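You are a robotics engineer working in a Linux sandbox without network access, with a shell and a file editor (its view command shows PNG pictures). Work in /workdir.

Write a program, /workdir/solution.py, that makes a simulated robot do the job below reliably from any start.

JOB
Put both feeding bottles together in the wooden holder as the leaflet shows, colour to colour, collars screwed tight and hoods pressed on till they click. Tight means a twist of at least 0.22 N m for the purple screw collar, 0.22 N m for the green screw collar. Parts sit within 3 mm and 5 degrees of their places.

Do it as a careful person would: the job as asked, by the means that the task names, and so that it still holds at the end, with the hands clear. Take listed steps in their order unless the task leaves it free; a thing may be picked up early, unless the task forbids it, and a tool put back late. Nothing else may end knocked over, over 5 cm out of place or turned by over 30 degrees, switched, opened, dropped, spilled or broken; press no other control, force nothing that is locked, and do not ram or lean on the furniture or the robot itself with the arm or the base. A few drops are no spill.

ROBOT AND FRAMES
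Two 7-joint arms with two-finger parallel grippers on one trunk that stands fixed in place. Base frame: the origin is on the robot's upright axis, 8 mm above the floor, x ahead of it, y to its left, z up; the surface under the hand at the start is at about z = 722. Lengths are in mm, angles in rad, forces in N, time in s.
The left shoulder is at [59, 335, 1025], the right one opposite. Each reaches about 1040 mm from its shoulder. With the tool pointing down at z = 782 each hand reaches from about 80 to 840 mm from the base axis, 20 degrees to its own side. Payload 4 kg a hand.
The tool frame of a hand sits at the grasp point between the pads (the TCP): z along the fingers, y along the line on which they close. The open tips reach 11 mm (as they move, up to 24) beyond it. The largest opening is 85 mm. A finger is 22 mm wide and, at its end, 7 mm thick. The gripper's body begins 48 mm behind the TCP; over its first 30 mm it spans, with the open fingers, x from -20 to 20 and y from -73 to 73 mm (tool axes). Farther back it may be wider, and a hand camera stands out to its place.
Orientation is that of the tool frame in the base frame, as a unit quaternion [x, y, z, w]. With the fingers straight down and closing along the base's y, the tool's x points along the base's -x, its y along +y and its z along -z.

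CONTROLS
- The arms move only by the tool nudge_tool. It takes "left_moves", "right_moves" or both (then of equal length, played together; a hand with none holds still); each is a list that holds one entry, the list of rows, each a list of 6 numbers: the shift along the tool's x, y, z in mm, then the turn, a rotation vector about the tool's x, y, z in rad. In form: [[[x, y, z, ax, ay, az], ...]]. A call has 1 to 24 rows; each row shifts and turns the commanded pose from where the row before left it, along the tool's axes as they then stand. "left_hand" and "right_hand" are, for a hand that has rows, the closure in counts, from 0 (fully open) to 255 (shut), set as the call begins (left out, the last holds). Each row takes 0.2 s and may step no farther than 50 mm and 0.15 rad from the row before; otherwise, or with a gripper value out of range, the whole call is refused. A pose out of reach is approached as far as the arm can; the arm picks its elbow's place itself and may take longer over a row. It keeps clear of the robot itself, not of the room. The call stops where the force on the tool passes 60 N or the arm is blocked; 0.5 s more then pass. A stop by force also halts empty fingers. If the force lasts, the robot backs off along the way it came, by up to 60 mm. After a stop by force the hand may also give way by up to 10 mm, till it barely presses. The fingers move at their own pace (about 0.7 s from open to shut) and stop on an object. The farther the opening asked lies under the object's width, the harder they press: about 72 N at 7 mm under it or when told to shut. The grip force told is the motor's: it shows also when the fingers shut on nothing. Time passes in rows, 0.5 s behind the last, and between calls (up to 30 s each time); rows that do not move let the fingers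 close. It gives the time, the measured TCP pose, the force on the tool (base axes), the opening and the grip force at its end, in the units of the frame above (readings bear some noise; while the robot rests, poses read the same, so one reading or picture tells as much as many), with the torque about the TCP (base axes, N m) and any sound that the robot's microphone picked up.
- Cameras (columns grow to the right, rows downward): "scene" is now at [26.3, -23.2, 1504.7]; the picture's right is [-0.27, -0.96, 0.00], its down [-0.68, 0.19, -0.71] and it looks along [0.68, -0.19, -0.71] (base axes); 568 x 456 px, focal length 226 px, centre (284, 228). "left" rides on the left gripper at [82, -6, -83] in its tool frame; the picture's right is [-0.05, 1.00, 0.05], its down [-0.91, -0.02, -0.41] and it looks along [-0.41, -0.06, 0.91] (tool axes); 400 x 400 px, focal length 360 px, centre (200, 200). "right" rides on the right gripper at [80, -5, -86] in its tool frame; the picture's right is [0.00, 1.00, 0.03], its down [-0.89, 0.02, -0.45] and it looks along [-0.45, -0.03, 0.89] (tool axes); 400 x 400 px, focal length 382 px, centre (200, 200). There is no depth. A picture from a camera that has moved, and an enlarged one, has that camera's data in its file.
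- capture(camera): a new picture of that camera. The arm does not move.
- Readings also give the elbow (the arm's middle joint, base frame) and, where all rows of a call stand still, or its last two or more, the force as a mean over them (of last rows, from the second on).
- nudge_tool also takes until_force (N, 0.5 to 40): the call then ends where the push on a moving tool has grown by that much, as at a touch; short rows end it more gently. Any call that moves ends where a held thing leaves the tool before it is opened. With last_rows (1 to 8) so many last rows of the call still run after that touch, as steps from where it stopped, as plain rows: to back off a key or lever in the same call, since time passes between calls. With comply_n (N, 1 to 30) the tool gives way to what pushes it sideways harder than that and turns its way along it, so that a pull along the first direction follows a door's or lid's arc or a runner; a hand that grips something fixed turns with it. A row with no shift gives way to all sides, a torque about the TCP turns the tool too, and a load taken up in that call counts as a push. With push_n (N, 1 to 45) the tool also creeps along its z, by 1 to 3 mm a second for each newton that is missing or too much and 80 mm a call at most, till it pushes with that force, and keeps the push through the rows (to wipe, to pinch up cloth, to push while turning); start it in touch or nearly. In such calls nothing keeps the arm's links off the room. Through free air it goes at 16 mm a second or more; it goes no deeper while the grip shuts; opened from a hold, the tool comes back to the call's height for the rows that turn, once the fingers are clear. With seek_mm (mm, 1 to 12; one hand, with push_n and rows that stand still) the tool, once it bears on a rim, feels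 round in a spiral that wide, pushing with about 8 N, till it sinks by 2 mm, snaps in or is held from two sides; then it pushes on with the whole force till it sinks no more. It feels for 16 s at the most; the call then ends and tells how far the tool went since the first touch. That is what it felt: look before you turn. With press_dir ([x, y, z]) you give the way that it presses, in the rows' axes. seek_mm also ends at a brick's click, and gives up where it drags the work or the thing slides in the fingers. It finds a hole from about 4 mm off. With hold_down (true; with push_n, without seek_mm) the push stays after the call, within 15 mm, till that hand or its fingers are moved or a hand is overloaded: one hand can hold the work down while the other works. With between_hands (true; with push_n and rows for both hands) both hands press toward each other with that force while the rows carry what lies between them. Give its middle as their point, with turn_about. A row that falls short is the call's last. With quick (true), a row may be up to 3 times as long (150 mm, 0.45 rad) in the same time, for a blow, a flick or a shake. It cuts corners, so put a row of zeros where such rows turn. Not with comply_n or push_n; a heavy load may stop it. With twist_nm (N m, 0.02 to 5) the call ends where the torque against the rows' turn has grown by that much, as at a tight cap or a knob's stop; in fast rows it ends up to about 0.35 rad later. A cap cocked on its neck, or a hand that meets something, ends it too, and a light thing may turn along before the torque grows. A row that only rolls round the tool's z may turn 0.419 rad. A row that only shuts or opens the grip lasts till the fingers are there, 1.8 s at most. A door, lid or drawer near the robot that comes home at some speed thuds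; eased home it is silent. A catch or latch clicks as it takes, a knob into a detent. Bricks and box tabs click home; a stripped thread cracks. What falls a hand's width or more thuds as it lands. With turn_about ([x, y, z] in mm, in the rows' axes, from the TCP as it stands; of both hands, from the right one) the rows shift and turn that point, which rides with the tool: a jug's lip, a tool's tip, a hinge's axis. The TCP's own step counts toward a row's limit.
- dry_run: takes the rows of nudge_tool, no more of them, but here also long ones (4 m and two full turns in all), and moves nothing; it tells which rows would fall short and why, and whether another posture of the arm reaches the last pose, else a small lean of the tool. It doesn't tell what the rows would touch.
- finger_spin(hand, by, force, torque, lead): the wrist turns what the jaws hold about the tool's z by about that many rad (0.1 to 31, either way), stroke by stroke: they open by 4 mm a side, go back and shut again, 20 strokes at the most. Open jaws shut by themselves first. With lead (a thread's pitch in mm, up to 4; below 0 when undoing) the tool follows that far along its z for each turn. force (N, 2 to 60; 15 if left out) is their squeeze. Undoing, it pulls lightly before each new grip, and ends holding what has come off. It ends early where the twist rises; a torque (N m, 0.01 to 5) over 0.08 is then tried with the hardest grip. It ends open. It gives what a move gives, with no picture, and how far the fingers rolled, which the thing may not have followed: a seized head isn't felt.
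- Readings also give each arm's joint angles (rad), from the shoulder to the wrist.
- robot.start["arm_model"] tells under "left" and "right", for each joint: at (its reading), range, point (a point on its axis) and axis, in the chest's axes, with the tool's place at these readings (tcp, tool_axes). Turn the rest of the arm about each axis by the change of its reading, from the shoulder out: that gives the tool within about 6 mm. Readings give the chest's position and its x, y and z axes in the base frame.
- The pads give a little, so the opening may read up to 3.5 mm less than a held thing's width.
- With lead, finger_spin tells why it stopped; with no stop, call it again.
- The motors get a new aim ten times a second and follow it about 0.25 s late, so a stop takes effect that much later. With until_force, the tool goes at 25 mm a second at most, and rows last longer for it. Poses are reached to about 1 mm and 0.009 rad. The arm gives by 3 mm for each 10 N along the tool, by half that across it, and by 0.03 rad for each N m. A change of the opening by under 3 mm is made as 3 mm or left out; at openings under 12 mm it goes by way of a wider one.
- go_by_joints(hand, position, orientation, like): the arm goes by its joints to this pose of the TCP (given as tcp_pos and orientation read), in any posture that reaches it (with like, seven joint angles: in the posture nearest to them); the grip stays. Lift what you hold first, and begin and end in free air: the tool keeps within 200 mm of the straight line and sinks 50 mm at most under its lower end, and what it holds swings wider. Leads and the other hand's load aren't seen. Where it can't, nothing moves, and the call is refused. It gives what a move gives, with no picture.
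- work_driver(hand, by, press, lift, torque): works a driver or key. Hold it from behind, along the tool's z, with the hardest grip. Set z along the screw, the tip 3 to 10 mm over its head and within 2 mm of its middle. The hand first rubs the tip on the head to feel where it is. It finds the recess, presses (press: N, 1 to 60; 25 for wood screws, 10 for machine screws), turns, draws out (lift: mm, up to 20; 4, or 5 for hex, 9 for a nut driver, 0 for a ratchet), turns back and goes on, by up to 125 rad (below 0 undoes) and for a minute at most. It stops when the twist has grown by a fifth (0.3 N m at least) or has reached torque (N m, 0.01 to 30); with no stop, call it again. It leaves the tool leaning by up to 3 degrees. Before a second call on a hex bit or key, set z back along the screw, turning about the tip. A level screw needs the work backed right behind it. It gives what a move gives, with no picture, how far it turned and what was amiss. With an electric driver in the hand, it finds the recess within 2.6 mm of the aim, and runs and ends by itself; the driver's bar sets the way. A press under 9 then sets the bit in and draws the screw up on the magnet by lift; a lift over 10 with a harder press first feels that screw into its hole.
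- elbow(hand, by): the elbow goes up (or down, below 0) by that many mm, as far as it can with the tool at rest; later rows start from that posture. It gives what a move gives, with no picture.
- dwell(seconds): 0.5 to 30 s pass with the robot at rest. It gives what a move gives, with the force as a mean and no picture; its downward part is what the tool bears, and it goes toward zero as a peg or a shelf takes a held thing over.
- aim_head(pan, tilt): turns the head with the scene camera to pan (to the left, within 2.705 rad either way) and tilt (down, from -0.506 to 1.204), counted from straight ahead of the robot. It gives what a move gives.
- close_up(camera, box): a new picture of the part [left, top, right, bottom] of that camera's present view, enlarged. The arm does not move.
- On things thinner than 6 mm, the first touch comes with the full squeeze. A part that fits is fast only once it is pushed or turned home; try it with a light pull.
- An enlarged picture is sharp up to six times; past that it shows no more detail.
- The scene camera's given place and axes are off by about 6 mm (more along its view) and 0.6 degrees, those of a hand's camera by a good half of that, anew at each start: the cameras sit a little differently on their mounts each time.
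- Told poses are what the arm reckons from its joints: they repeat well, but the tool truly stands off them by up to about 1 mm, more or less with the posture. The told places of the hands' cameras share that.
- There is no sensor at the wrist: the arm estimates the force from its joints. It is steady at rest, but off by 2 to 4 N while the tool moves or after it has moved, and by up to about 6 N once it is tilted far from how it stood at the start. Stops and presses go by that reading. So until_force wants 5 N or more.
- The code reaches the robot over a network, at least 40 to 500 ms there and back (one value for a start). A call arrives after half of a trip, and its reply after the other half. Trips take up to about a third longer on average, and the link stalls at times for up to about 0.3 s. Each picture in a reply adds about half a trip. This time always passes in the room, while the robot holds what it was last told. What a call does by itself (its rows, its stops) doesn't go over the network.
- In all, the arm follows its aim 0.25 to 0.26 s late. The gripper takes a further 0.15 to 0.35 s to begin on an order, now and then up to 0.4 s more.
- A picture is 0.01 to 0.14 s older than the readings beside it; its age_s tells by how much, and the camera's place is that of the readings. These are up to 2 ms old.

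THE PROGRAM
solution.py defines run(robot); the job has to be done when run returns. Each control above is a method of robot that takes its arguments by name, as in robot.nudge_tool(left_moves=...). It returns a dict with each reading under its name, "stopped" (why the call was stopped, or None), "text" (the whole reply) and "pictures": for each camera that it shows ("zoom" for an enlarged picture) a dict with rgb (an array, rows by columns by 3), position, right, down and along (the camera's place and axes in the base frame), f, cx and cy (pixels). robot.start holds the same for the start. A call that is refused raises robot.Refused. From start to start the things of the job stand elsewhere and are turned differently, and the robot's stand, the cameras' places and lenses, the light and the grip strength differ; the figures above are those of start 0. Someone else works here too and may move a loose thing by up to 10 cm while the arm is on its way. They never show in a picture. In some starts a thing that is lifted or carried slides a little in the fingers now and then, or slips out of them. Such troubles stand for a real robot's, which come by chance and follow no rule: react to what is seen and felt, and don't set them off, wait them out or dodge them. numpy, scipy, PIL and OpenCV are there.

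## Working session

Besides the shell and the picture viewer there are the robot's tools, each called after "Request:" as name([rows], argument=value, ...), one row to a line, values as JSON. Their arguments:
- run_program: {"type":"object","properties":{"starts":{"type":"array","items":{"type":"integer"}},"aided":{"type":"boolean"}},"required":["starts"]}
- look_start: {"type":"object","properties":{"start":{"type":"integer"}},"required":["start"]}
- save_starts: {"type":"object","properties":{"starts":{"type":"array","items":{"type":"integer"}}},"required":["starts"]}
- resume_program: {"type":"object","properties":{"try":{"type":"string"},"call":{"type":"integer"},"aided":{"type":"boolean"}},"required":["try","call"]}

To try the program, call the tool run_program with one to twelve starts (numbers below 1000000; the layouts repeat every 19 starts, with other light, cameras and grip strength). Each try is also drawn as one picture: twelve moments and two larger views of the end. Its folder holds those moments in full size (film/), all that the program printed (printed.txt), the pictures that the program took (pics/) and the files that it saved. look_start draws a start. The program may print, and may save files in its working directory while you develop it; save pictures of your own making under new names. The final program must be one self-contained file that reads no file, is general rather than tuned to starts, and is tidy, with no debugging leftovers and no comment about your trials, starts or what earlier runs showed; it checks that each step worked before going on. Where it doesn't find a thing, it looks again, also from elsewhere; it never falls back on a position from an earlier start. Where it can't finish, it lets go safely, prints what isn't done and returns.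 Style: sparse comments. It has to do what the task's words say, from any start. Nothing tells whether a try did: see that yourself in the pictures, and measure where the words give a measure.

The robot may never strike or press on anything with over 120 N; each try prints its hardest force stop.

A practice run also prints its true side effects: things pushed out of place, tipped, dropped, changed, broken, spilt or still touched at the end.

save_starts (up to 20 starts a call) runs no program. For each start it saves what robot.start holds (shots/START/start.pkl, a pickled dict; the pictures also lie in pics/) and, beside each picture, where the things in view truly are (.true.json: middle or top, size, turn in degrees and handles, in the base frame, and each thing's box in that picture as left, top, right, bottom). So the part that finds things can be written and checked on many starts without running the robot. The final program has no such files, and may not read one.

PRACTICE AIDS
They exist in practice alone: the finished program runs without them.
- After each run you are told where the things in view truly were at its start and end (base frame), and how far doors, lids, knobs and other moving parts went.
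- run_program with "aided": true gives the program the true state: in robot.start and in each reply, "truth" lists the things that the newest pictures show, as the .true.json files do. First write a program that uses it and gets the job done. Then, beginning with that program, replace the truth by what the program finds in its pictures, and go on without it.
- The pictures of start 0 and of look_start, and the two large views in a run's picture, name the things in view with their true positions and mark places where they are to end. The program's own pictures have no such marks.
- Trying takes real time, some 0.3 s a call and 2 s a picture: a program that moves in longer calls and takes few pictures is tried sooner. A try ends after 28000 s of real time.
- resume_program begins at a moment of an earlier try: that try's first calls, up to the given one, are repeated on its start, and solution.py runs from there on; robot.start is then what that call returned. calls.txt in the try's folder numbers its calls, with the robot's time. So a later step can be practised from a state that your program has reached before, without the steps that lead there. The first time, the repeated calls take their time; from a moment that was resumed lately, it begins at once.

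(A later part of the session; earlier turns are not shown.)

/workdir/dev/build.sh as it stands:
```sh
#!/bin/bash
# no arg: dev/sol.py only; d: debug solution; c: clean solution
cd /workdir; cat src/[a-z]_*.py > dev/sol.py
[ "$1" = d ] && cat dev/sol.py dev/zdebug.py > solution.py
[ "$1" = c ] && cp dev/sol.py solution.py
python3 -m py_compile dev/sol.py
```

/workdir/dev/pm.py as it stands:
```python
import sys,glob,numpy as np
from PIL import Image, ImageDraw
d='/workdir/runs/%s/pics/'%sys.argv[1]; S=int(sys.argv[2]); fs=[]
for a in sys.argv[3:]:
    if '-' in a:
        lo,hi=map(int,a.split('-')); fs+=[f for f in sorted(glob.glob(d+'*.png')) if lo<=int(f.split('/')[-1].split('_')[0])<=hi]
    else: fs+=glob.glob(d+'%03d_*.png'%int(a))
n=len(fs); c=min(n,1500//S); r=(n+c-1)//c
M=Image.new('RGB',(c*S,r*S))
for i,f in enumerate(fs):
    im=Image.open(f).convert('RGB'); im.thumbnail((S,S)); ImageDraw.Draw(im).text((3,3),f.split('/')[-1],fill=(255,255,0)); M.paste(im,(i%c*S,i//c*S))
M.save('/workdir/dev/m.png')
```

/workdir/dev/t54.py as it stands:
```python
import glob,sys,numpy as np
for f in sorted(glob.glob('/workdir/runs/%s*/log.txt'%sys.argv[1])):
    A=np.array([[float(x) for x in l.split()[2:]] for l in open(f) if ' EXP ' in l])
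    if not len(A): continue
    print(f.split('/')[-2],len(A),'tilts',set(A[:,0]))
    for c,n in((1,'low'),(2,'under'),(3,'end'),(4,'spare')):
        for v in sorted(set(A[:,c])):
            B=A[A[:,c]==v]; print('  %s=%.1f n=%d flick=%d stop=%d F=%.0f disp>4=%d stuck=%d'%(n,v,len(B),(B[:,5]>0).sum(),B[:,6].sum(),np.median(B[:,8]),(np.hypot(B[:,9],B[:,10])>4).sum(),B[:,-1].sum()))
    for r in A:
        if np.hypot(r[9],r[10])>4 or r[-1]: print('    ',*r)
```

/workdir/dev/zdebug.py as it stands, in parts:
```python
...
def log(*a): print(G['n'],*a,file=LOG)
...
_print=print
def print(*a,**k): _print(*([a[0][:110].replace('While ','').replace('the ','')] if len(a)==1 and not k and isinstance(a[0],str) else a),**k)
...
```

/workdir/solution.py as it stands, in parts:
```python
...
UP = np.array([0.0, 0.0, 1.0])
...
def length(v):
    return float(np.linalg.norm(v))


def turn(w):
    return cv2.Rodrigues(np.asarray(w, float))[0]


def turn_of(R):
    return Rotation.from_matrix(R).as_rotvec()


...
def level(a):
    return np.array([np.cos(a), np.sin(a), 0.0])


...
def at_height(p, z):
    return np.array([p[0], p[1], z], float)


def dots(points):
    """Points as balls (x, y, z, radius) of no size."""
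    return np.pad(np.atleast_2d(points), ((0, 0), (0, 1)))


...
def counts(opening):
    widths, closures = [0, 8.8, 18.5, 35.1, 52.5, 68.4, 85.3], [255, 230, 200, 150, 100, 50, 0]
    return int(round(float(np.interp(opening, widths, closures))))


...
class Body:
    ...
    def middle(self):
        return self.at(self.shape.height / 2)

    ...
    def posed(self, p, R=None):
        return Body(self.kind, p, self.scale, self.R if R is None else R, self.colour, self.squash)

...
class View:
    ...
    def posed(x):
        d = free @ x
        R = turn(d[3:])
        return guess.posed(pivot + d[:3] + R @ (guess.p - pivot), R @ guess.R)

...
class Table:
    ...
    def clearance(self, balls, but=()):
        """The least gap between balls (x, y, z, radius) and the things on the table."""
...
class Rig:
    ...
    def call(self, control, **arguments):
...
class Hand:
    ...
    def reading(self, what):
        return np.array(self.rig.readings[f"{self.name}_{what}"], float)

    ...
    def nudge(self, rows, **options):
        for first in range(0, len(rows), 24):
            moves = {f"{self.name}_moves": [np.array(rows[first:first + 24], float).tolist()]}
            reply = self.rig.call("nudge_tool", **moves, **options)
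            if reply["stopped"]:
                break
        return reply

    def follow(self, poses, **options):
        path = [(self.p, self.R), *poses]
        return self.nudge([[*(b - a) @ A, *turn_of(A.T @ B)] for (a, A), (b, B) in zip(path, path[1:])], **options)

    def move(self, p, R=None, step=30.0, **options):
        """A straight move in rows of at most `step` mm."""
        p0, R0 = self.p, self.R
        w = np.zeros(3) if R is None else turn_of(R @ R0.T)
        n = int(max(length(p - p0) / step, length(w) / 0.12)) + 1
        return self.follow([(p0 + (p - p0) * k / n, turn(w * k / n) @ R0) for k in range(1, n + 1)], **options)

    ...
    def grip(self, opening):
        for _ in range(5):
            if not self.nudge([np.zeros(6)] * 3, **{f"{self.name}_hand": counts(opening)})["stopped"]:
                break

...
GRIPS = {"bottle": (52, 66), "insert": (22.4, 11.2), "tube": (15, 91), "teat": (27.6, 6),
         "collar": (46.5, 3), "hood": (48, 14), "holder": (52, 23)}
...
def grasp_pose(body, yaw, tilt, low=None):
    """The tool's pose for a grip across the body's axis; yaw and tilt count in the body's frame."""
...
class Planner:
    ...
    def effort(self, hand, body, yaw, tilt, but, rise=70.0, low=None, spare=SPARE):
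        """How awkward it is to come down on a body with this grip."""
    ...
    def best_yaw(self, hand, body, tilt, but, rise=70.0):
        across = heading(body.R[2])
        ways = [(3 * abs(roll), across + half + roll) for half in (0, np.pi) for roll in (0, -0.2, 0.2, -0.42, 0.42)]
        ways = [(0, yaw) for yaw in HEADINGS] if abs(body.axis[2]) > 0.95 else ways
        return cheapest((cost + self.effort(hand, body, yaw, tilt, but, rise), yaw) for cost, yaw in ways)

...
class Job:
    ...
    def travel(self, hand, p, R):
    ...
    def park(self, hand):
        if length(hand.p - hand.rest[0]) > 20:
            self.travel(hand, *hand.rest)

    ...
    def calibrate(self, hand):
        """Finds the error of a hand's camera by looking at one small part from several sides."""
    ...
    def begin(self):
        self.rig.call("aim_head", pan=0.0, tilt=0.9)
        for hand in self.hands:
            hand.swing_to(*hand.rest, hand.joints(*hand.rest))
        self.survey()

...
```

Request:
run_program(starts=[401,305,311,307], aided=true)

```text
start 401: the program ran to its end; ended at 463 s after 288 calls; force stops 0; side effects: none; picture: runs/057_start401/film.png
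truly, at the start (base frame, mm): bottle holder middle [701.0, -307.0, 751.0], turned 97.0 degrees; purple feeding bottle middle [500.0, 247.0, 791.0], turned -92.0 degrees; vent insert middle [783.0, 171.0, 743.0], turned 25.0 degrees; latex teat middle [537.0, -115.0, 755.0], turned 6.0 degrees; green feeding bottle middle [583.0, -537.0, 791.0], turned 170.0 degrees; vent insert middle [510.0, -38.0, 743.0], turned -46.0 degrees; vent tube middle [707.0, 300.0, 786.0], turned -128.0 degrees; latex teat middle [631.0, -78.0, 755.0], turned -176.0 degrees; purple screw collar middle [628.0, 14.0, 743.0], turned 172.0 degrees; purple bottle hood middle [566.0, 258.0, 759.0], turned 109.0 degrees; green screw collar middle [466.0, -257.0, 743.0], turned -172.0 degrees; green bottle hood middle [676.0, 204.0, 759.0], turned -51.0 degrees; tube stand middle [707.0, 323.0, 751.0], turned -92.0 degrees
truly, at the end (base frame, mm): bottle holder middle [701.0, -307.0, 751.0], turned 97.0 degrees; purple feeding bottle middle [500.0, 247.0, 791.0], turned -92.0 degrees; vent insert middle [783.0, 171.0, 743.0], turned 25.0 degrees; vent tube middle [708.0, 346.0, 786.0], turned 176.0 degrees; latex teat middle [497.0, -143.0, 744.0], turned -68.0 degrees; green feeding bottle middle [583.0, -537.0, 791.0], turned 170.0 degrees; vent insert middle [510.0, -38.0, 743.0], turned -46.0 degrees; vent tube middle [707.0, 300.0, 786.0], turned -128.0 degrees; latex teat middle [634.0, -26.0, 744.0], turned 169.0 degrees; purple screw collar middle [628.0, 14.0, 743.0], turned 172.0 degrees; purple bottle hood middle [566.0, 258.0, 759.0], turned 109.0 degrees; green screw collar middle [466.0, -257.0, 743.0], turned -172.0 degrees; green bottle hood middle [676.0, 204.0, 759.0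], turned -51.0 degrees
none True; narrow True; open False; none True; narrow True; open False; 31 trials 2 stuck

start 305: the program ran to its end; ended at 831 s after 575 calls; force stops 0; side effects: none; picture: runs/057_start305/film.png
truly, at the start (base frame, mm): bottle holder middle [652.0, -223.0, 741.0], turned 103.0 degrees; purple feeding bottle middle [846.0, -485.0, 782.0], turned -159.0 degrees; vent insert middle [539.0, 9.0, 734.0], turned -45.0 degrees; vent tube middle [783.0, 205.0, 777.0], turned -17.0 degrees; latex teat middle [747.0, -266.0, 746.0], turned -39.0 degrees; green feeding bottle middle [636.0, 215.0, 782.0], turned 92.0 degrees; vent insert middle [542.0, -391.0, 734.0], turned 79.0 degrees; vent tube middle [758.0, 165.0, 777.0], turned 129.0 degrees; latex teat middle [498.0, 281.0, 746.0], turned 151.0 degrees; purple screw collar middle [475.0, 73.0, 733.0], turned -77.0 degrees; purple bottle hood middle [656.0, 0.0, 750.0], turned -172.0 degrees; green screw collar middle [462.0, -345.0, 733.0], turned -68.0 degrees; green bottle hood middle [605.0, 347.0, 750.0], turned 25.0 degrees; tube stand middle [771.0, 185.0, 741.0], turned -122.0 degrees
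truly, at the end (base frame, mm): bottle holder middle [652.0, -223.0, 741.0], turned 103.0 degrees; purple feeding bottle middle [846.0, -485.0, 782.0], turned -159.0 degrees; vent insert middle [539.0, 9.0, 734.0], turned -45.0 degrees; vent tube middle [783.0, 205.0, 777.0], turned -17.0 degrees; latex teat middle [748.0, -265.0, 746.0], turned -52.0 degrees; green feeding bottle middle [636.0, 215.0, 782.0], turned 92.0 degrees; vent insert middle [542.0, -391.0, 734.0], turned 79.0 degrees; vent tube middle [758.0, 165.0, 777.0], turned 129.0 degrees; latex teat middle [498.0, 281.0, 746.0], turned 141.0 degrees; purple screw collar middle [475.0, 73.0, 733.0], turned -77.0 degrees; purple bottle hood middle [656.0, 0.0, 750.0], turned -172.0 degrees; green screw collar middle [462.0, -345.0, 733.0], turned -68.0 degrees; green bottle hood middle [605.0, 347.0, 750.0], turned 25.0 degrees
68 trials 0 stuck

start 311: the program crashed; ended at 324 s after 221 calls; force stops 0; side effects: none; picture: runs/057_start311/film.png
truly, at the start (base frame, mm): bottle holder middle [710.0, -30.0, 748.0], turned 74.0 degrees; purple feeding bottle middle [620.0, -275.0, 792.0], turned -118.0 degrees; vent insert middle [652.0, -529.0, 739.0], turned 89.0 degrees; vent tube middle [703.0, 216.0, 787.0], turned 163.0 degrees; latex teat middle [538.0, -273.0, 753.0], turned -83.0 degrees; green feeding bottle middle [874.0, 154.0, 792.0], turned -2.0 degrees; vent insert middle [525.0, -404.0, 739.0], turned -24.0 degrees; vent tube middle [698.0, 163.0, 787.0], turned 150.0 degrees; latex teat middle [482.0, -206.0, 753.0], turned -178.0 degrees; purple screw collar middle [790.0, -219.0, 739.0], turned -127.0 degrees; purple bottle hood middle [623.0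, 65.0, 757.0], turned -27.0 degrees; green screw collar middle [530.0, 162.0, 739.0], turned 133.0 degrees; green bottle hood middle [486.0, -522.0, 757.0], turned -72.0 degrees; tube stand middle [700.0, 190.0, 748.0], turned -95.0 degrees
truly, at the end (base frame, mm): bottle holder middle [710.0, -30.0, 748.0], turned 74.0 degrees; purple feeding bottle middle [620.0, -275.0, 792.0], turned -118.0 degrees; vent insert middle [652.0, -529.0, 739.0], turned 89.0 degrees; vent tube middle [703.0, 216.0, 787.0], turned 163.0 degrees; latex teat middle [532.0, -266.0, 753.0], turned -80.0 degrees; green feeding bottle middle [874.0, 154.0, 792.0], turned -2.0 degrees; vent insert middle [525.0, -404.0, 739.0], turned -24.0 degrees; vent tube middle [698.0, 163.0, 787.0], turned 150.0 degrees; latex teat middle [497.0, -273.0, 740.0], turned -160.0 degrees; green screw collar middle [530.0, 162.0, 739.0], turned 133.0 degrees; green bottle hood middle [486.0, -522.0, 757.0], turned -72.0 degrees
none True; narrow True; open False; Traceback (most recent call last):
  File "<frozen runpy>", line 203, in _run_module_as_main
  File "<frozen runpy>", line 88, in _run_code
  File "solution.py", line 2269, in run
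    h.follow([(p+UP*u,R) for u in (55,40,20,8,0)])
    ~~~~~~~~^^^^^^^^^^^^^^^^^^^^^^^^^^^^^^^^^^^^^^
  File "solution.py", line 1036, in follow
    return self.nudge([[*(b - a) @ A, *turn_of(A.T @ B)] for (a, A), (b, B) in zip(path, path[1:])], **options)
           ~~~~~~~~~~^^^^^^^^^^^^^^^^^^^^^^^^^^^^^^^^^^^^^^^^^^^^^^^^^^^^^^^^^^^^^^^^^^^^^^^^^^^^^^^^^^^^^^^^^^
  File "solution.py", line 1029, in nudge
    reply = self.rig.call("nudge_tool", **moves, **options)
  File "solution.py", line 2179, in call
    r=_call(self,control,**k)
  File "solution.py", line 930, in call
    raise Refusal(f"{control} was refused: {refusal}") from None
<run_path>.Refusal: nudge_tool was refused: row 1 steps farther than a row can; nothing moved

start 307: the program ran to its end; ended at 831 s after 473 calls; force stops 0; side effects: none; picture: runs/057_start307/film.png
truly, at the start (base frame, mm): bottle holder middle [540.0, -209.0, 749.0], turned -89.0 degrees; purple feeding bottle middle [439.0, -144.0, 795.0], turned 158.0 degrees; vent insert middle [392.0, -377.0, 740.0], turned -158.0 degrees; vent tube middle [770.0, 190.0, 790.0], turned -157.0 degrees; latex teat middle [693.0, -280.0, 754.0], turned -55.0 degrees; green feeding bottle middle [388.0, -501.0, 795.0], turned -64.0 degrees; vent insert middle [384.0, -299.0, 740.0], turned 84.0 degrees; vent tube middle [795.0, 142.0, 790.0], turned 108.0 degrees; latex teat middle [647.0, -508.0, 754.0], turned 162.0 degrees; purple screw collar middle [558.0, 230.0, 740.0], turned -94.0 degrees; purple bottle hood middle [476.0, 56.0, 758.0], turned -102.0 degrees; green screw collar middle [703.0, -98.0, 740.0], turned 72.0 degrees; green bottle hood middle [636.0, 43.0, 758.0], turned -101.0 degrees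; tube stand middle [783.0, 166.0, 749.0], turned -63.0 degrees; leaflet middle [891.0, -153.0, 857.0], turned -104.0 degrees
truly, at the end (base frame, mm): bottle holder middle [540.0, -209.0, 749.0], turned -89.0 degrees; purple feeding bottle middle [439.0, -144.0, 795.0], turned 158.0 degrees; vent insert middle [392.0, -377.0, 740.0], turned -158.0 degrees; vent tube middle [770.0, 190.0, 790.0], turned -157.0 degrees; latex teat middle [691.0, -280.0, 754.0], turned -43.0 degrees; green feeding bottle middle [388.0, -501.0, 795.0], turned -64.0 degrees; vent insert middle [384.0, -299.0, 740.0], turned 84.0 degrees; vent tube middle [795.0, 142.0, 790.0], turned 108.0 degrees; latex teat middle [647.0, -507.0, 754.0], turned 169.0 degrees; purple screw collar middle [558.0, 230.0, 740.0], turned -94.0 degrees; purple bottle hood middle [476.0, 56.0, 758.0], turned -102.0 degrees; green screw collar middle [703.0, -98.0, 740.0], turned 72.0 degrees; green bottle hood middle [636.0, 43.0, 758.0], turned -101.0 degrees
55 trials 0 stuck
```

```bash
cd /workdir && cp dev/solution_052.py solution.py; python3 - <<'EOF'
import glob,numpy as np,re
for f in sorted(glob.glob('/workdir/runs/057*/log.txt')):
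    A=np.array([[float(x) for x in l.split()[2:]] for l in open(f) if ' EXP ' in l])
    H=np.array([[float(x) for x in re.sub(r'[\[\]]',' ',l).split()[2:]] for l in open(f) if ' HELD ' in l])[:len(A)]
    print(f.split('/')[-2])
    for low in (28,31,34):
        o=[]
        for u in (5,8,12):
            k=(A[:,1]==low)&(A[:,2]==u); B=A[k]
            if len(B): o.append('u%d n%d fl%d st%d w%.1f F%.0f d%d S%d off%.1f t%d-%d'%(u,len(B),(B[:,5]>0).sum(),B[:,6].sum(),np.median(B[:,7]),np.median(B[:,8]),(np.hypot(B[:,9],B[:,10])>4).sum(),B[:,-1].sum(),np.linalg.norm(H[k,3:6],axis=1).max(),H[k,2].min(),H[k,2].max()))
        print('  ',low,' | '.join(o))
EOF
```

```text
057_start305
   28 u5 n9 fl0 st0 w8.8 F24 d0 S0 off2.2 t22-23 | u8 n4 fl0 st0 w8.9 F32 d0 S0 off2.1 t22-23 | u12 n8 fl0 st0 w7.6 F53 d0 S0 off2.1 t22-23
   31 u5 n11 fl0 st0 w6.6 F20 d1 S0 off1.4 t22-23 | u8 n7 fl0 st0 w6.3 F51 d0 S0 off2.0 t22-23 | u12 n9 fl0 st0 w6.3 F52 d2 S0 off1.2 t22-23
   34 u5 n5 fl0 st0 w6.6 F23 d0 S0 off1.3 t22-23 | u8 n7 fl0 st0 w6.3 F52 d0 S0 off1.8 t22-23 | u12 n8 fl0 st0 w6.3 F52 d0 S0 off1.9 t22-23
057_start307
   28 u5 n5 fl0 st0 w11.8 F19 d0 S0 off4.4 t20-23 | u8 n4 fl0 st0 w8.0 F21 d0 S0 off1.6 t21-23 | u12 n8 fl0 st0 w7.8 F32 d0 S0 off1.9 t21-23
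   31 u5 n10 fl0 st0 w8.4 F14 d0 S0 off1.7 t22-23 | u8 n5 fl0 st0 w8.0 F21 d0 S0 off2.2 t22-23 | u12 n5 fl0 st0 w7.6 F32 d0 S0 off1.2 t22-23
   34 u5 n10 fl0 st0 w8.4 F14 d0 S0 off2.1 t22-23 | u8 n2 fl0 st0 w8.0 F21 d0 S0 off1.0 t22-22 | u12 n6 fl0 st0 w7.6 F32 d0 S0 off2.1 t22-23
057_start311
   28 u5 n4 fl0 st0 w9.7 F30 d0 S0 off1.8 t22-22 | u8 n2 fl0 st0 w10.1 F37 d0 S0 off1.5 t22-22 | u12 n1 fl0 st0 w9.9 F58 d1 S0 off3.2 t22-22
   31 u5 n1 fl0 st0 w6.8 F32 d0 S0 off0.2 t22-22 | u8 n3 fl0 st0 w7.2 F50 d1 S0 off1.4 t22-23 | u12 n4 fl0 st0 w6.8 F58 d2 S1 off1.8 t22-23
   34 u5 n1 fl0 st0 w7.2 F26 d0 S0 off0.7 t22-22 | u8 n5 fl0 st0 w7.2 F36 d1 S0 off2.3 t11-22 | u12 n2 fl0 st0 w6.8 F58 d1 S0 off0.9 t22-22
057_start401
   28 u5 n6 fl0 st0 w9.1 F28 d0 S0 off3.1 t14-20 | u8 n4 fl0 st0 w9.9 F36 d0 S0 off2.7 t14-20 | u12 n4 fl0 st0 w10.1 F54 d0 S0 off4.7 t14-20
   31 u5 n1 fl0 st0 w6.6 F18 d0 S0 off1.3 t15-15 | u8 n3 fl0 st0 w6.3 F41 d1 S1 off1.9 t15-20 | u12 n2 fl0 st0 w5.9 F52 d2 S1 off2.2 t14-15
   34 u5 n3 fl0 st0 w6.6 F25 d0 S0 off1.5 t14-21 | u8 n3 fl0 st0 w6.3 F52 d0 S0 off1.0 t20-20 | u12 n5 fl0 st0 w5.9 F52 d0 S0 off3.0 t14-20
```

```bash
cd /workdir; grep -h "HELD" runs/057_start305/log.txt | head -5; ls runs/057_start305/pics/*.png | sed -n 12,24p | xargs -n1 basename | tr '\n' ' '; python3 dev/pm.py 057_start305 370 24-56
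```

```text
29 HELD 34 12 22 [ 0.5  0.3 -0.3] 6.3 51.9
37 HELD 31 5 22 [1.4 0.1 0.1] 6.6 17.8
45 HELD 28 5 22 [ 0.3 -0.3 -1.9] 9.1 24.7
53 HELD 31 5 22 [-0.1 -0.6 -0.8] 6.6 22.4
61 HELD 28 12 23 [ 0.   0.  -1.9] 8.8 53.1
018_zoom.png 021_zoom.png 024_zoom.png 027_zoom.png 032_left.png 039_left.png 043_left.png 049_left.png 054_left.png 059_left.png 063_left.png 069_left.png 073_left.png 
```

View /workdir/dev/m.png

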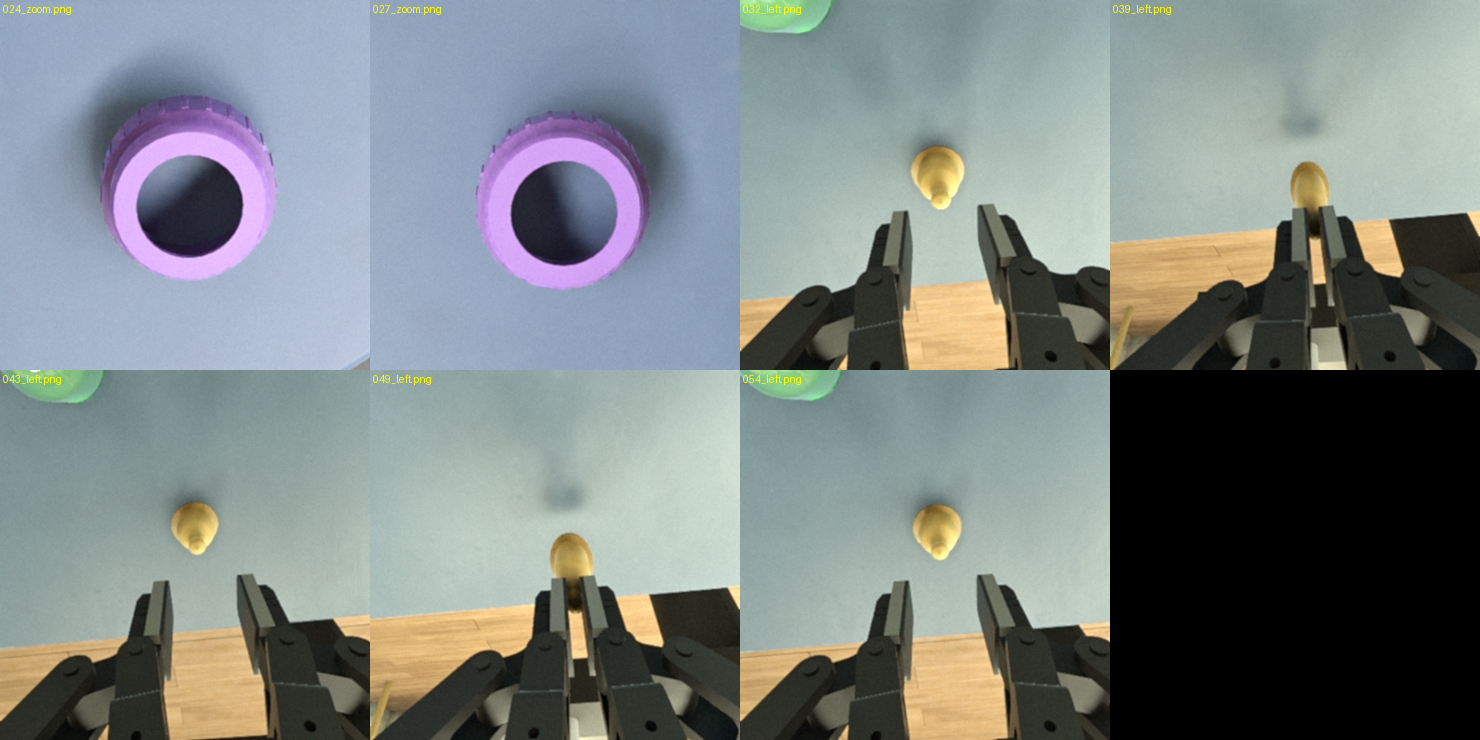

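```bash
cd /workdir && cat > dev/zexp5.py <<'EOF'

def run(robot):
    j=Job(robot); t=j.table; rng=np.random.default_rng(int(robot.start['left_tcp_pos'][0]*10))
    j.begin(); j.calibrate(j.hands[0]); j.park(j.hands[0])
    def truth(h,near):
        h.rig.call('capture',camera=h.name)
        c=[o for o in G['truth'] if 'teat' in o['name']]
        o=min(c,key=lambda o:length(np.array(o['centre'])-near),default=None)
        return (np.array(o['centre']),o['tilt']) if o else (np.zeros(3),99)
    res=[]; clock=lambda:j.rig.readings['clock']
    for goal,till in zip(sorted([b for b in t.loose if b.kind=='teat'],key=lambda b:-t.clearance(dots(b.middle),[b])),(800,1500)):
        (c,yaw),h=min(((j.plan.best_yaw(h,goal,.15,[goal],55),h) for h in j.hands),key=lambda o:o[0][0])
        if c>12: continue
        tilts=[x for x in(0,.15,.3,.45) if j.plan.effort(h,goal,yaw,x,[goal],55)<12]
        p,R=grasp_pose(goal,yaw,.15); h.grip(48); j.travel(h,p+UP*70,R); stuck=False
        m,tl=truth(h,goal.middle); goal=goal.posed(at_height(m,m[2]-23*t.scale)); body=goal
        while clock()<till and tl<10:
            w,low,under=[(27.6,6,7),(27.6,6.1,5.5),(11,35,5),(11,37.5,5)][rng.integers(4)]; GRIPS['teat']=(w,low); w*=t.scale
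            dy=rng.normal()*.7; dx=rng.normal(); end=rng.choice([-1.5,3]); tilt=rng.choice(tilts)
            p,R=grasp_pose(body,yaw,tilt,low+rng.normal()*.7); p=p+R[:,1]*dy+level(yaw)*dx
            if length(h.p-p-UP*55)>45: h.move(p+UP*55,R)
            dw=turn_of(R@h.R.T); R0=h.R
            h.follow([(p+UP*u,turn(dw*f)@R0) for u,f in ((55,.25),(55,.5),(55,.75),(55,1),(40,1),(20,1),(8,1),(0,1))],**{h.name+'_hand':counts(w+20)})
            fl=0; last=None
            for k in range(8):
                s=h.nudge([np.zeros(6)]*3,**{h.name+'_hand':counts(w-under)})['stopped']; got=h.opening,float(h.reading('grip_force'))
                if not s and (low>20 or last and abs(got[0]-last[0])<.7 and abs(got[1]-last[1])<3): break
                fl+=bool(s) or k>0; last=got
            back=at_height(goal.p-body.p,0)-R[:,1]*dy
            s=bool(h.follow([(p+UP*u+back,R) for u in (11,22,33,22,11,5,end)])['stopped'])
            if s: log('LOST',h.opening,h.reading('grip_force')); h.move(p+back+UP*end,R)
            h.grip(w+20); h.move(h.p+UP*(53 if low<20 else 30),step=15)
            m,tl=truth(h,goal.middle); stuck=m[2]>goal.middle[2]+10; d=(m-goal.middle)@R
            log('EXP',tilt,low,under,end,0,fl,int(s),*got,'%.1f %.1f'%(d[0],d[1]),tl,int(stuck)); res.append(bool(stuck))
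            for k in range(3*stuck):
                h.grip(w-3); h.move(p+back+UP,R); h.grip(w+20); h.move(h.p+UP*53,step=15)
                m,tl=truth(h,goal.middle); stuck=m[2]>goal.middle[2]+10; log('FREE',stuck,tl)
                if not stuck: break
            if stuck: return _print(len(res),'trials, stuck for good')
            body=goal.posed(at_height(m,goal.p[2]))
        GRIPS['teat']=(27.6,6); j.park(h)
    _print(len(res),'trials',sum(res),'stuck')
EOF
dev/build.sh d; cat dev/zexp5.py >> solution.py; python3 -m py_compile solution.py
```

```text
(no output)
```

Request:
run_program(starts=[401,305,311,307], aided=true)

```text
start 401: the program ran to its end; ended at 1507 s after 955 calls; force stops 0; side effects: none; picture: runs/058_start401/film.png
truly, at the start (base frame, mm): bottle holder middle [701.0, -307.0, 751.0], turned 97.0 degrees; purple feeding bottle middle [500.0, 247.0, 791.0], turned -92.0 degrees; vent insert middle [783.0, 171.0, 743.0], turned 25.0 degrees; latex teat middle [537.0, -115.0, 755.0], turned 6.0 degrees; green feeding bottle middle [583.0, -537.0, 791.0], turned 170.0 degrees; vent insert middle [510.0, -38.0, 743.0], turned -46.0 degrees; vent tube middle [707.0, 300.0, 786.0], turned -128.0 degrees; latex teat middle [631.0, -78.0, 755.0], turned -176.0 degrees; purple screw collar middle [628.0, 14.0, 743.0], turned 172.0 degrees; purple bottle hood middle [566.0, 258.0, 759.0], turned 109.0 degrees; green screw collar middle [466.0, -257.0, 743.0], turned -172.0 degrees; green bottle hood middle [676.0, 204.0, 759.0], turned -51.0 degrees; tube stand middle [707.0, 323.0, 751.0], turned -92.0 degrees
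truly, at the end (base frame, mm): bottle holder middle [701.0, -307.0, 751.0], turned 97.0 degrees; purple feeding bottle middle [500.0, 247.0, 791.0], turned -92.0 degrees; vent insert middle [783.0, 171.0, 743.0], turned 25.0 degrees; vent tube middle [708.0, 346.0, 786.0], turned 176.0 degrees; latex teat middle [538.0, -115.0, 755.0], turned -2.0 degrees; green feeding bottle middle [583.0, -537.0, 791.0], turned 170.0 degrees; vent insert middle [510.0, -38.0, 743.0], turned -46.0 degrees; vent tube middle [707.0, 300.0, 786.0], turned -128.0 degrees; latex teat middle [596.0, -53.0, 744.0], turned -112.0 degrees; purple screw collar middle [628.0, 14.0, 743.0], turned 172.0 degrees; purple bottle hood middle [566.0, 258.0, 759.0], turned 109.0 degrees; green screw collar middle [466.0, -257.0, 743.0], turned -172.0 degrees; green bottle hood middle [676.0, 204.0, 759.0], turned -51.0 degrees
130 trials 0 stuck

start 305: the program ran to its end; ended at 1231 s after 765 calls; force stops 0; side effects: none; picture: runs/058_start305/film.png
truly, at the start (base frame, mm): bottle holder middle [652.0, -223.0, 741.0], turned 103.0 degrees; purple feeding bottle middle [846.0, -485.0, 782.0], turned -159.0 degrees; vent insert middle [539.0, 9.0, 734.0], turned -45.0 degrees; vent tube middle [783.0, 205.0, 777.0], turned -17.0 degrees; latex teat middle [747.0, -266.0, 746.0], turned -39.0 degrees; green feeding bottle middle [636.0, 215.0, 782.0], turned 92.0 degrees; vent insert middle [542.0, -391.0, 734.0], turned 79.0 degrees; vent tube middle [758.0, 165.0, 777.0], turned 129.0 degrees; latex teat middle [498.0, 281.0, 746.0], turned 151.0 degrees; purple screw collar middle [475.0, 73.0, 733.0], turned -77.0 degrees; purple bottle hood middle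 [656.0, 0.0, 750.0], turned -172.0 degrees; green screw collar middle [462.0, -345.0, 733.0], turned -68.0 degrees; green bottle hood middle [605.0, 347.0, 750.0], turned 25.0 degrees; tube stand middle [771.0, 185.0, 741.0], turned -122.0 degrees
truly, at the end (base frame, mm): bottle holder middle [652.0, -223.0, 741.0], turned 102.0 degrees; purple feeding bottle middle [846.0, -485.0, 782.0], turned -159.0 degrees; vent insert middle [539.0, 9.0, 734.0], turned -45.0 degrees; vent tube middle [783.0, 205.0, 777.0], turned -17.0 degrees; latex teat middle [728.0, -288.0, 748.0], turned -47.0 degrees; green feeding bottle middle [636.0, 215.0, 782.0], turned 92.0 degrees; vent insert middle [542.0, -391.0, 734.0], turned 79.0 degrees; vent tube middle [758.0, 165.0, 777.0], turned 129.0 degrees; latex teat middle [488.0, 287.0, 746.0], turned 169.0 degrees; purple screw collar middle [475.0, 73.0, 733.0], turned -77.0 degrees; purple bottle hood middle [656.0, 0.0, 750.0], turned -172.0 degrees; green screw collar middle [462.0, -345.0, 733.0], turned -68.0 degrees; green bottle hood middle [605.0, 347.0, 750.0], turned 25.0 degrees
107 trials 0 stuck

start 311: the program ran to its end; ended at 1513 s after 973 calls; force stops 0; side effects: none; picture: runs/058_start311/film.png
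truly, at the start (base frame, mm): bottle holder middle [710.0, -30.0, 748.0], turned 74.0 degrees; purple feeding bottle middle [620.0, -275.0, 792.0], turned -118.0 degrees; vent insert middle [652.0, -529.0, 739.0], turned 89.0 degrees; vent tube middle [703.0, 216.0, 787.0], turned 163.0 degrees; latex teat middle [538.0, -273.0, 753.0], turned -83.0 degrees; green feeding bottle middle [874.0, 154.0, 792.0], turned -2.0 degrees; vent insert middle [525.0, -404.0, 739.0], turned -24.0 degrees; vent tube middle [698.0, 163.0, 787.0], turned 150.0 degrees; latex teat middle [482.0, -206.0, 753.0], turned -178.0 degrees; purple screw collar middle [790.0, -219.0, 739.0], turned -127.0 degrees; purple bottle hood middle [623.0, 65.0, 757.0], turned -27.0 degrees; green screw collar middle [530.0, 162.0, 739.0], turned 133.0 degrees; green bottle hood middle [486.0, -522.0, 757.0], turned -72.0 degrees; tube stand middle [700.0, 190.0, 748.0], turned -95.0 degrees
truly, at the end (base frame, mm): bottle holder middle [710.0, -30.0, 748.0], turned 74.0 degrees; purple feeding bottle middle [620.0, -275.0, 792.0], turned -118.0 degrees; vent insert middle [652.0, -529.0, 739.0], turned 89.0 degrees; vent tube middle [703.0, 216.0, 787.0], turned 163.0 degrees; latex teat middle [540.0, -274.0, 753.0], turned -85.0 degrees; green feeding bottle middle [874.0, 154.0, 792.0], turned -2.0 degrees; vent insert middle [525.0, -404.0, 739.0], turned -24.0 degrees; vent tube middle [698.0, 163.0, 787.0], turned 150.0 degrees; latex teat middle [481.0, -208.0, 753.0], turned 176.0 degrees; purple screw collar middle [790.0, -219.0, 739.0], turned -127.0 degrees; purple bottle hood middle [623.0, 65.0, 757.0], turned -27.0 degrees; green screw collar middle [530.0, 162.0, 739.0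], turned 133.0 degrees; green bottle hood middle [486.0, -522.0, 757.0], turned -72.0 degrees
139 trials 0 stuck

start 307: the program ran to its end; ended at 1519 s after 811 calls; force stops 0; side effects: none; picture: runs/058_start307/film.png
truly, at the start (base frame, mm): bottle holder middle [540.0, -209.0, 749.0], turned -89.0 degrees; purple feeding bottle middle [439.0, -144.0, 795.0], turned 158.0 degrees; vent insert middle [392.0, -377.0, 740.0], turned -158.0 degrees; vent tube middle [770.0, 190.0, 790.0], turned -157.0 degrees; latex teat middle [693.0, -280.0, 754.0], turned -55.0 degrees; green feeding bottle middle [388.0, -501.0, 795.0], turned -64.0 degrees; vent insert middle [384.0, -299.0, 740.0], turned 84.0 degrees; vent tube middle [795.0, 142.0, 790.0], turned 108.0 degrees; latex teat middle [647.0, -508.0, 754.0], turned 162.0 degrees; purple screw collar middle [558.0, 230.0, 740.0], turned -94.0 degrees; purple bottle hood middle [476.0, 56.0, 758.0], turned -102.0 degrees; green screw collar middle [703.0, -98.0, 740.0], turned 72.0 degrees; green bottle hood middle [636.0, 43.0, 758.0], turned -101.0 degrees; tube stand middle [783.0, 166.0, 749.0], turned -63.0 degrees; leaflet middle [891.0, -153.0, 857.0], turned -104.0 degrees
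truly, at the end (base frame, mm): bottle holder middle [540.0, -209.0, 749.0], turned -89.0 degrees; purple feeding bottle middle [439.0, -144.0, 795.0], turned 158.0 degrees; vent insert middle [392.0, -377.0, 740.0], turned -158.0 degrees; vent tube middle [770.0, 190.0, 790.0], turned -157.0 degrees; latex teat middle [693.0, -281.0, 754.0], turned -60.0 degrees; green feeding bottle middle [388.0, -501.0, 795.0], turned -64.0 degrees; vent insert middle [384.0, -299.0, 740.0], turned 84.0 degrees; vent tube middle [795.0, 142.0, 790.0], turned 108.0 degrees; latex teat middle [648.0, -508.0, 754.0], turned 150.0 degrees; purple screw collar middle [558.0, 230.0, 740.0], turned -94.0 degrees; purple bottle hood middle [476.0, 56.0, 758.0], turned -102.0 degrees; green screw collar middle [703.0, -98.0, 740.0], turned 72.0 degrees; green bottle hood middle [636.0, 43.0, 758.0], turned -101.0 degrees
106 trials 1 stuck
```

```bash
cd /workdir && cp dev/solution_052.py solution.py && python3 dev/t54.py 058 | grep -v "under=\|end=\|spare=" | head -80; cat dev/zexp5.py
```

```text
058_start305 107 tilts {np.float64(0.3), np.float64(0.0), np.float64(0.45), np.float64(0.15)}
  low=6.0 n=31 flick=10 stop=1 F=10 disp>4=1 stuck=0
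  low=6.1 n=20 flick=9 stop=1 F=4 disp>4=2 stuck=0
  low=35.0 n=25 flick=0 stop=0 F=20 disp>4=1 stuck=0
  low=37.5 n=31 flick=0 stop=1 F=19 disp>4=2 stuck=0
     0.45 37.5 5.0 -1.5 0.0 0.0 0.0 6.6 11.8 -1.0 -4.0 0.0 0.0
     0.3 6.1 5.5 -1.5 0.0 4.0 0.0 19.9 5.6 0.2 10.3 0.0 0.0
     0.3 6.0 7.0 3.0 0.0 0.0 0.0 18.5 9.5 0.2 -11.7 0.0 0.0
     0.3 6.1 5.5 3.0 0.0 3.0 1.0 20.6 3.7 10.1 0.7 0.0 0.0
     0.45 35.0 5.0 -1.5 0.0 0.0 0.0 5.2 17.4 0.0 14.1 0.0 0.0
     0.15 37.5 5.0 3.0 0.0 0.0 1.0 6.6 18.1 -28.4 2.1 66.0 0.0
058_start307 106 tilts {np.float64(0.3), np.float64(0.0), np.float64(0.45), np.float64(0.15)}
  low=6.0 n=21 flick=16 stop=0 F=6 disp>4=0 stuck=0
  low=6.1 n=26 flick=18 stop=3 F=4 disp>4=1 stuck=1
  low=35.0 n=33 flick=0 stop=0 F=13 disp>4=0 stuck=0
  low=37.5 n=26 flick=0 stop=0 F=13 disp>4=1 stuck=0
     0.45 37.5 5.0 3.0 0.0 0.0 0.0 7.2 2.6 -1.1 -14.8 0.0 0.0
     0.0 6.1 5.5 3.0 0.0 0.0 1.0 24.7 4.0 -0.6 -9.5 1.0 1.0
058_start311 139 tilts {np.float64(0.45), np.float64(0.0), np.float64(0.3), np.float64(0.15)}
  low=6.0 n=28 flick=5 stop=2 F=6 disp>4=2 stuck=0
  low=6.1 n=33 flick=4 stop=3 F=4 disp>4=1 stuck=0
  low=35.0 n=34 flick=12 stop=0 F=25 disp>4=0 stuck=0
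  low=37.5 n=44 flick=11 stop=2 F=20 disp>4=2 stuck=0
     0.45 37.5 5.0 3.0 0.0 0.0 1.0 6.5 57.7 -0.6 -7.8 0.0 0.0
     0.3 6.0 7.0 -1.5 0.0 0.0 0.0 20.9 10.6 -0.0 7.1 0.0 0.0
     0.3 6.0 7.0 3.0 0.0 0.0 0.0 22.4 5.7 0.7 9.2 0.0 0.0
     0.3 37.5 5.0 -1.5 0.0 0.0 1.0 6.1 5.1 2.0 -9.2 0.0 0.0
     0.3 6.1 5.5 -1.5 0.0 0.0 0.0 22.0 7.0 0.7 6.4 0.0 0.0
058_start401 130 tilts {np.float64(0.45), np.float64(0.0), np.float64(0.3), np.float64(0.15)}
  low=6.0 n=30 flick=16 stop=4 F=9 disp>4=2 stuck=0
  low=6.1 n=33 flick=4 stop=1 F=4 disp>4=0 stuck=0
  low=35.0 n=37 flick=0 stop=1 F=21 disp>4=0 stuck=0
  low=37.5 n=30 flick=0 stop=0 F=21 disp>4=0 stuck=0
     0.3 6.0 7.0 -1.5 0.0 8.0 1.0 21.7 18.5 -44.1 -4.2 106.0 0.0
     0.45 6.0 7.0 -1.5 0.0 0.0 1.0 19.9 6.3 -21.0 -0.7 0.0 0.0

def run(robot):
    j=Job(robot); t=j.table; rng=np.random.default_rng(int(robot.start['left_tcp_pos'][0]*10))
    j.begin(); j.calibrate(j.hands[0]); j.park(j.hands[0])
    def truth(h,near):
        h.rig.call('capture',camera=h.name)
        c=[o for o in G['truth'] if 'teat' in o['name']]
        o=min(c,key=lambda o:length(np.array(o['centre'])-near),default=None)
        return (np.array(o['centre']),o['tilt']) if o else (np.zeros(3),99)
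    res=[]; clock=lambda:j.rig.readings['clock']
    for goal,till in zip(sorted([b for b in t.loose if b.kind=='teat'],key=lambda b:-t.clearance(dots(b.middle),[b])),(800,1500)):
        (c,yaw),h=min(((j.plan.best_yaw(h,goal,.15,[goal],55),h) for h in j.hands),key=lambda o:o[0][0])
        if c>12: continue
        tilts=[x for x in(0,.15,.3,.45) if j.plan.effort(h,goal,yaw,x,[goal],55)<12]
        p,R=grasp_pose(goal,yaw,.15); h.grip(48); j.travel(h,p+UP*70,R); stuck=False
        m,tl=truth(h,goal.middle); goal=goal.posed(at_height(m,m[2]-23*t.scale)); body=goal
        while clock()<till and tl<10:
            w,low,under=[(27.6,6,7),(27.6,6.1,5.5),(11,35,5),(11,37.5,5)][rng.integers(4)]; GRIPS['teat']=(w,low); w*=t.scale
            dy=rng.normal()*.7; dx=rng.normal(); end=rng.choice([-1.5,3]); tilt=rng.choice(tilts)
            p,R=grasp_pose(body,yaw,tilt,low+rng.normal()*.7); p=p+R[:,1]*dy+level(yaw)*dx
            if length(h.p-p-UP*55)>45: h.move(p+UP*55,R)
            dw=turn_of(R@h.R.T); R0=h.R
            h.follow([(p+UP*u,turn(dw*f)@R0) for u,f in ((55,.25),(55,.5),(55,.75),(55,1),(40,1),(20,1),(8,1),(0,1))],**{h.name+'_hand':counts(w+20)})
            fl=0; last=None
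            for k in range(8):
                s=h.nudge([np.zeros(6)]*3,**{h.name+'_hand':counts(w-under)})['stopped']; got=h.opening,float(h.reading('grip_force'))
                if not s and (low>20 or last and abs(got[0]-last[0])<.7 and abs(got[1]-last[1])<3): break
                fl+=bool(s) or k>0; last=got
            back=at_height(goal.p-body.p,0)-R[:,1]*dy
            s=bool(h.follow([(p+UP*u+back,R) for u in (11,22,33,22,11,5,end)])['stopped'])
            if s: log('LOST',h.opening,h.reading('grip_force')); h.move(p+back+UP*end,R)
            h.grip(w+20); h.move(h.p+UP*(53 if low<20 else 30),step=15)
            m,tl=truth(h,goal.middle); stuck=m[2]>goal.middle[2]+10; d=(m-goal.middle)@R
            log('EXP',tilt,low,under,end,0,fl,int(s),*got,'%.1f %.1f'%(d[0],d[1]),tl,int(stuck)); res.append(bool(stuck))
            for k in range(3*stuck):
                h.grip(w-3); h.move(p+back+UP,R); h.grip(w+20); h.move(h.p+UP*53,step=15)
                m,tl=truth(h,goal.middle); stuck=m[2]>goal.middle[2]+10; log('FREE',stuck,tl)
                if not stuck: break
            if stuck: return _print(len(res),'trials, stuck for good')
            body=goal.posed(at_height(m,goal.p[2]))
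        GRIPS['teat']=(27.6,6); j.park(h)
    _print(len(res),'trials',sum(res),'stuck')
```

```bash
cd /workdir && cat dev/t54.py; wc -l src/*
```

```text
import glob,sys,numpy as np
for f in sorted(glob.glob('/workdir/runs/%s*/log.txt'%sys.argv[1])):
    A=np.array([[float(x) for x in l.split()[2:]] for l in open(f) if ' EXP ' in l])
    if not len(A): continue
    print(f.split('/')[-2],len(A),'tilts',set(A[:,0]))
    for c,n in((1,'low'),(2,'under'),(3,'end'),(4,'spare')):
        for v in sorted(set(A[:,c])):
            B=A[A[:,c]==v]; print('  %s=%.1f n=%d flick=%d stop=%d F=%.0f disp>4=%d stuck=%d'%(n,v,len(B),(B[:,5]>0).sum(),B[:,6].sum(),np.median(B[:,8]),(np.hypot(B[:,9],B[:,10])>4).sum(),B[:,-1].sum()))
    for r in A:
        if np.hypot(r[9],r[10])>4 or r[-1]: print('    ',*r)
    96 src/a_base.py
   248 src/b_shapes.py
   197 src/c_fit.py
   219 src/d_find.py
   148 src/e_table.py
   212 src/f_arm.py
   268 src/g_plan.py
   768 src/h_job.py
  2156 total
```

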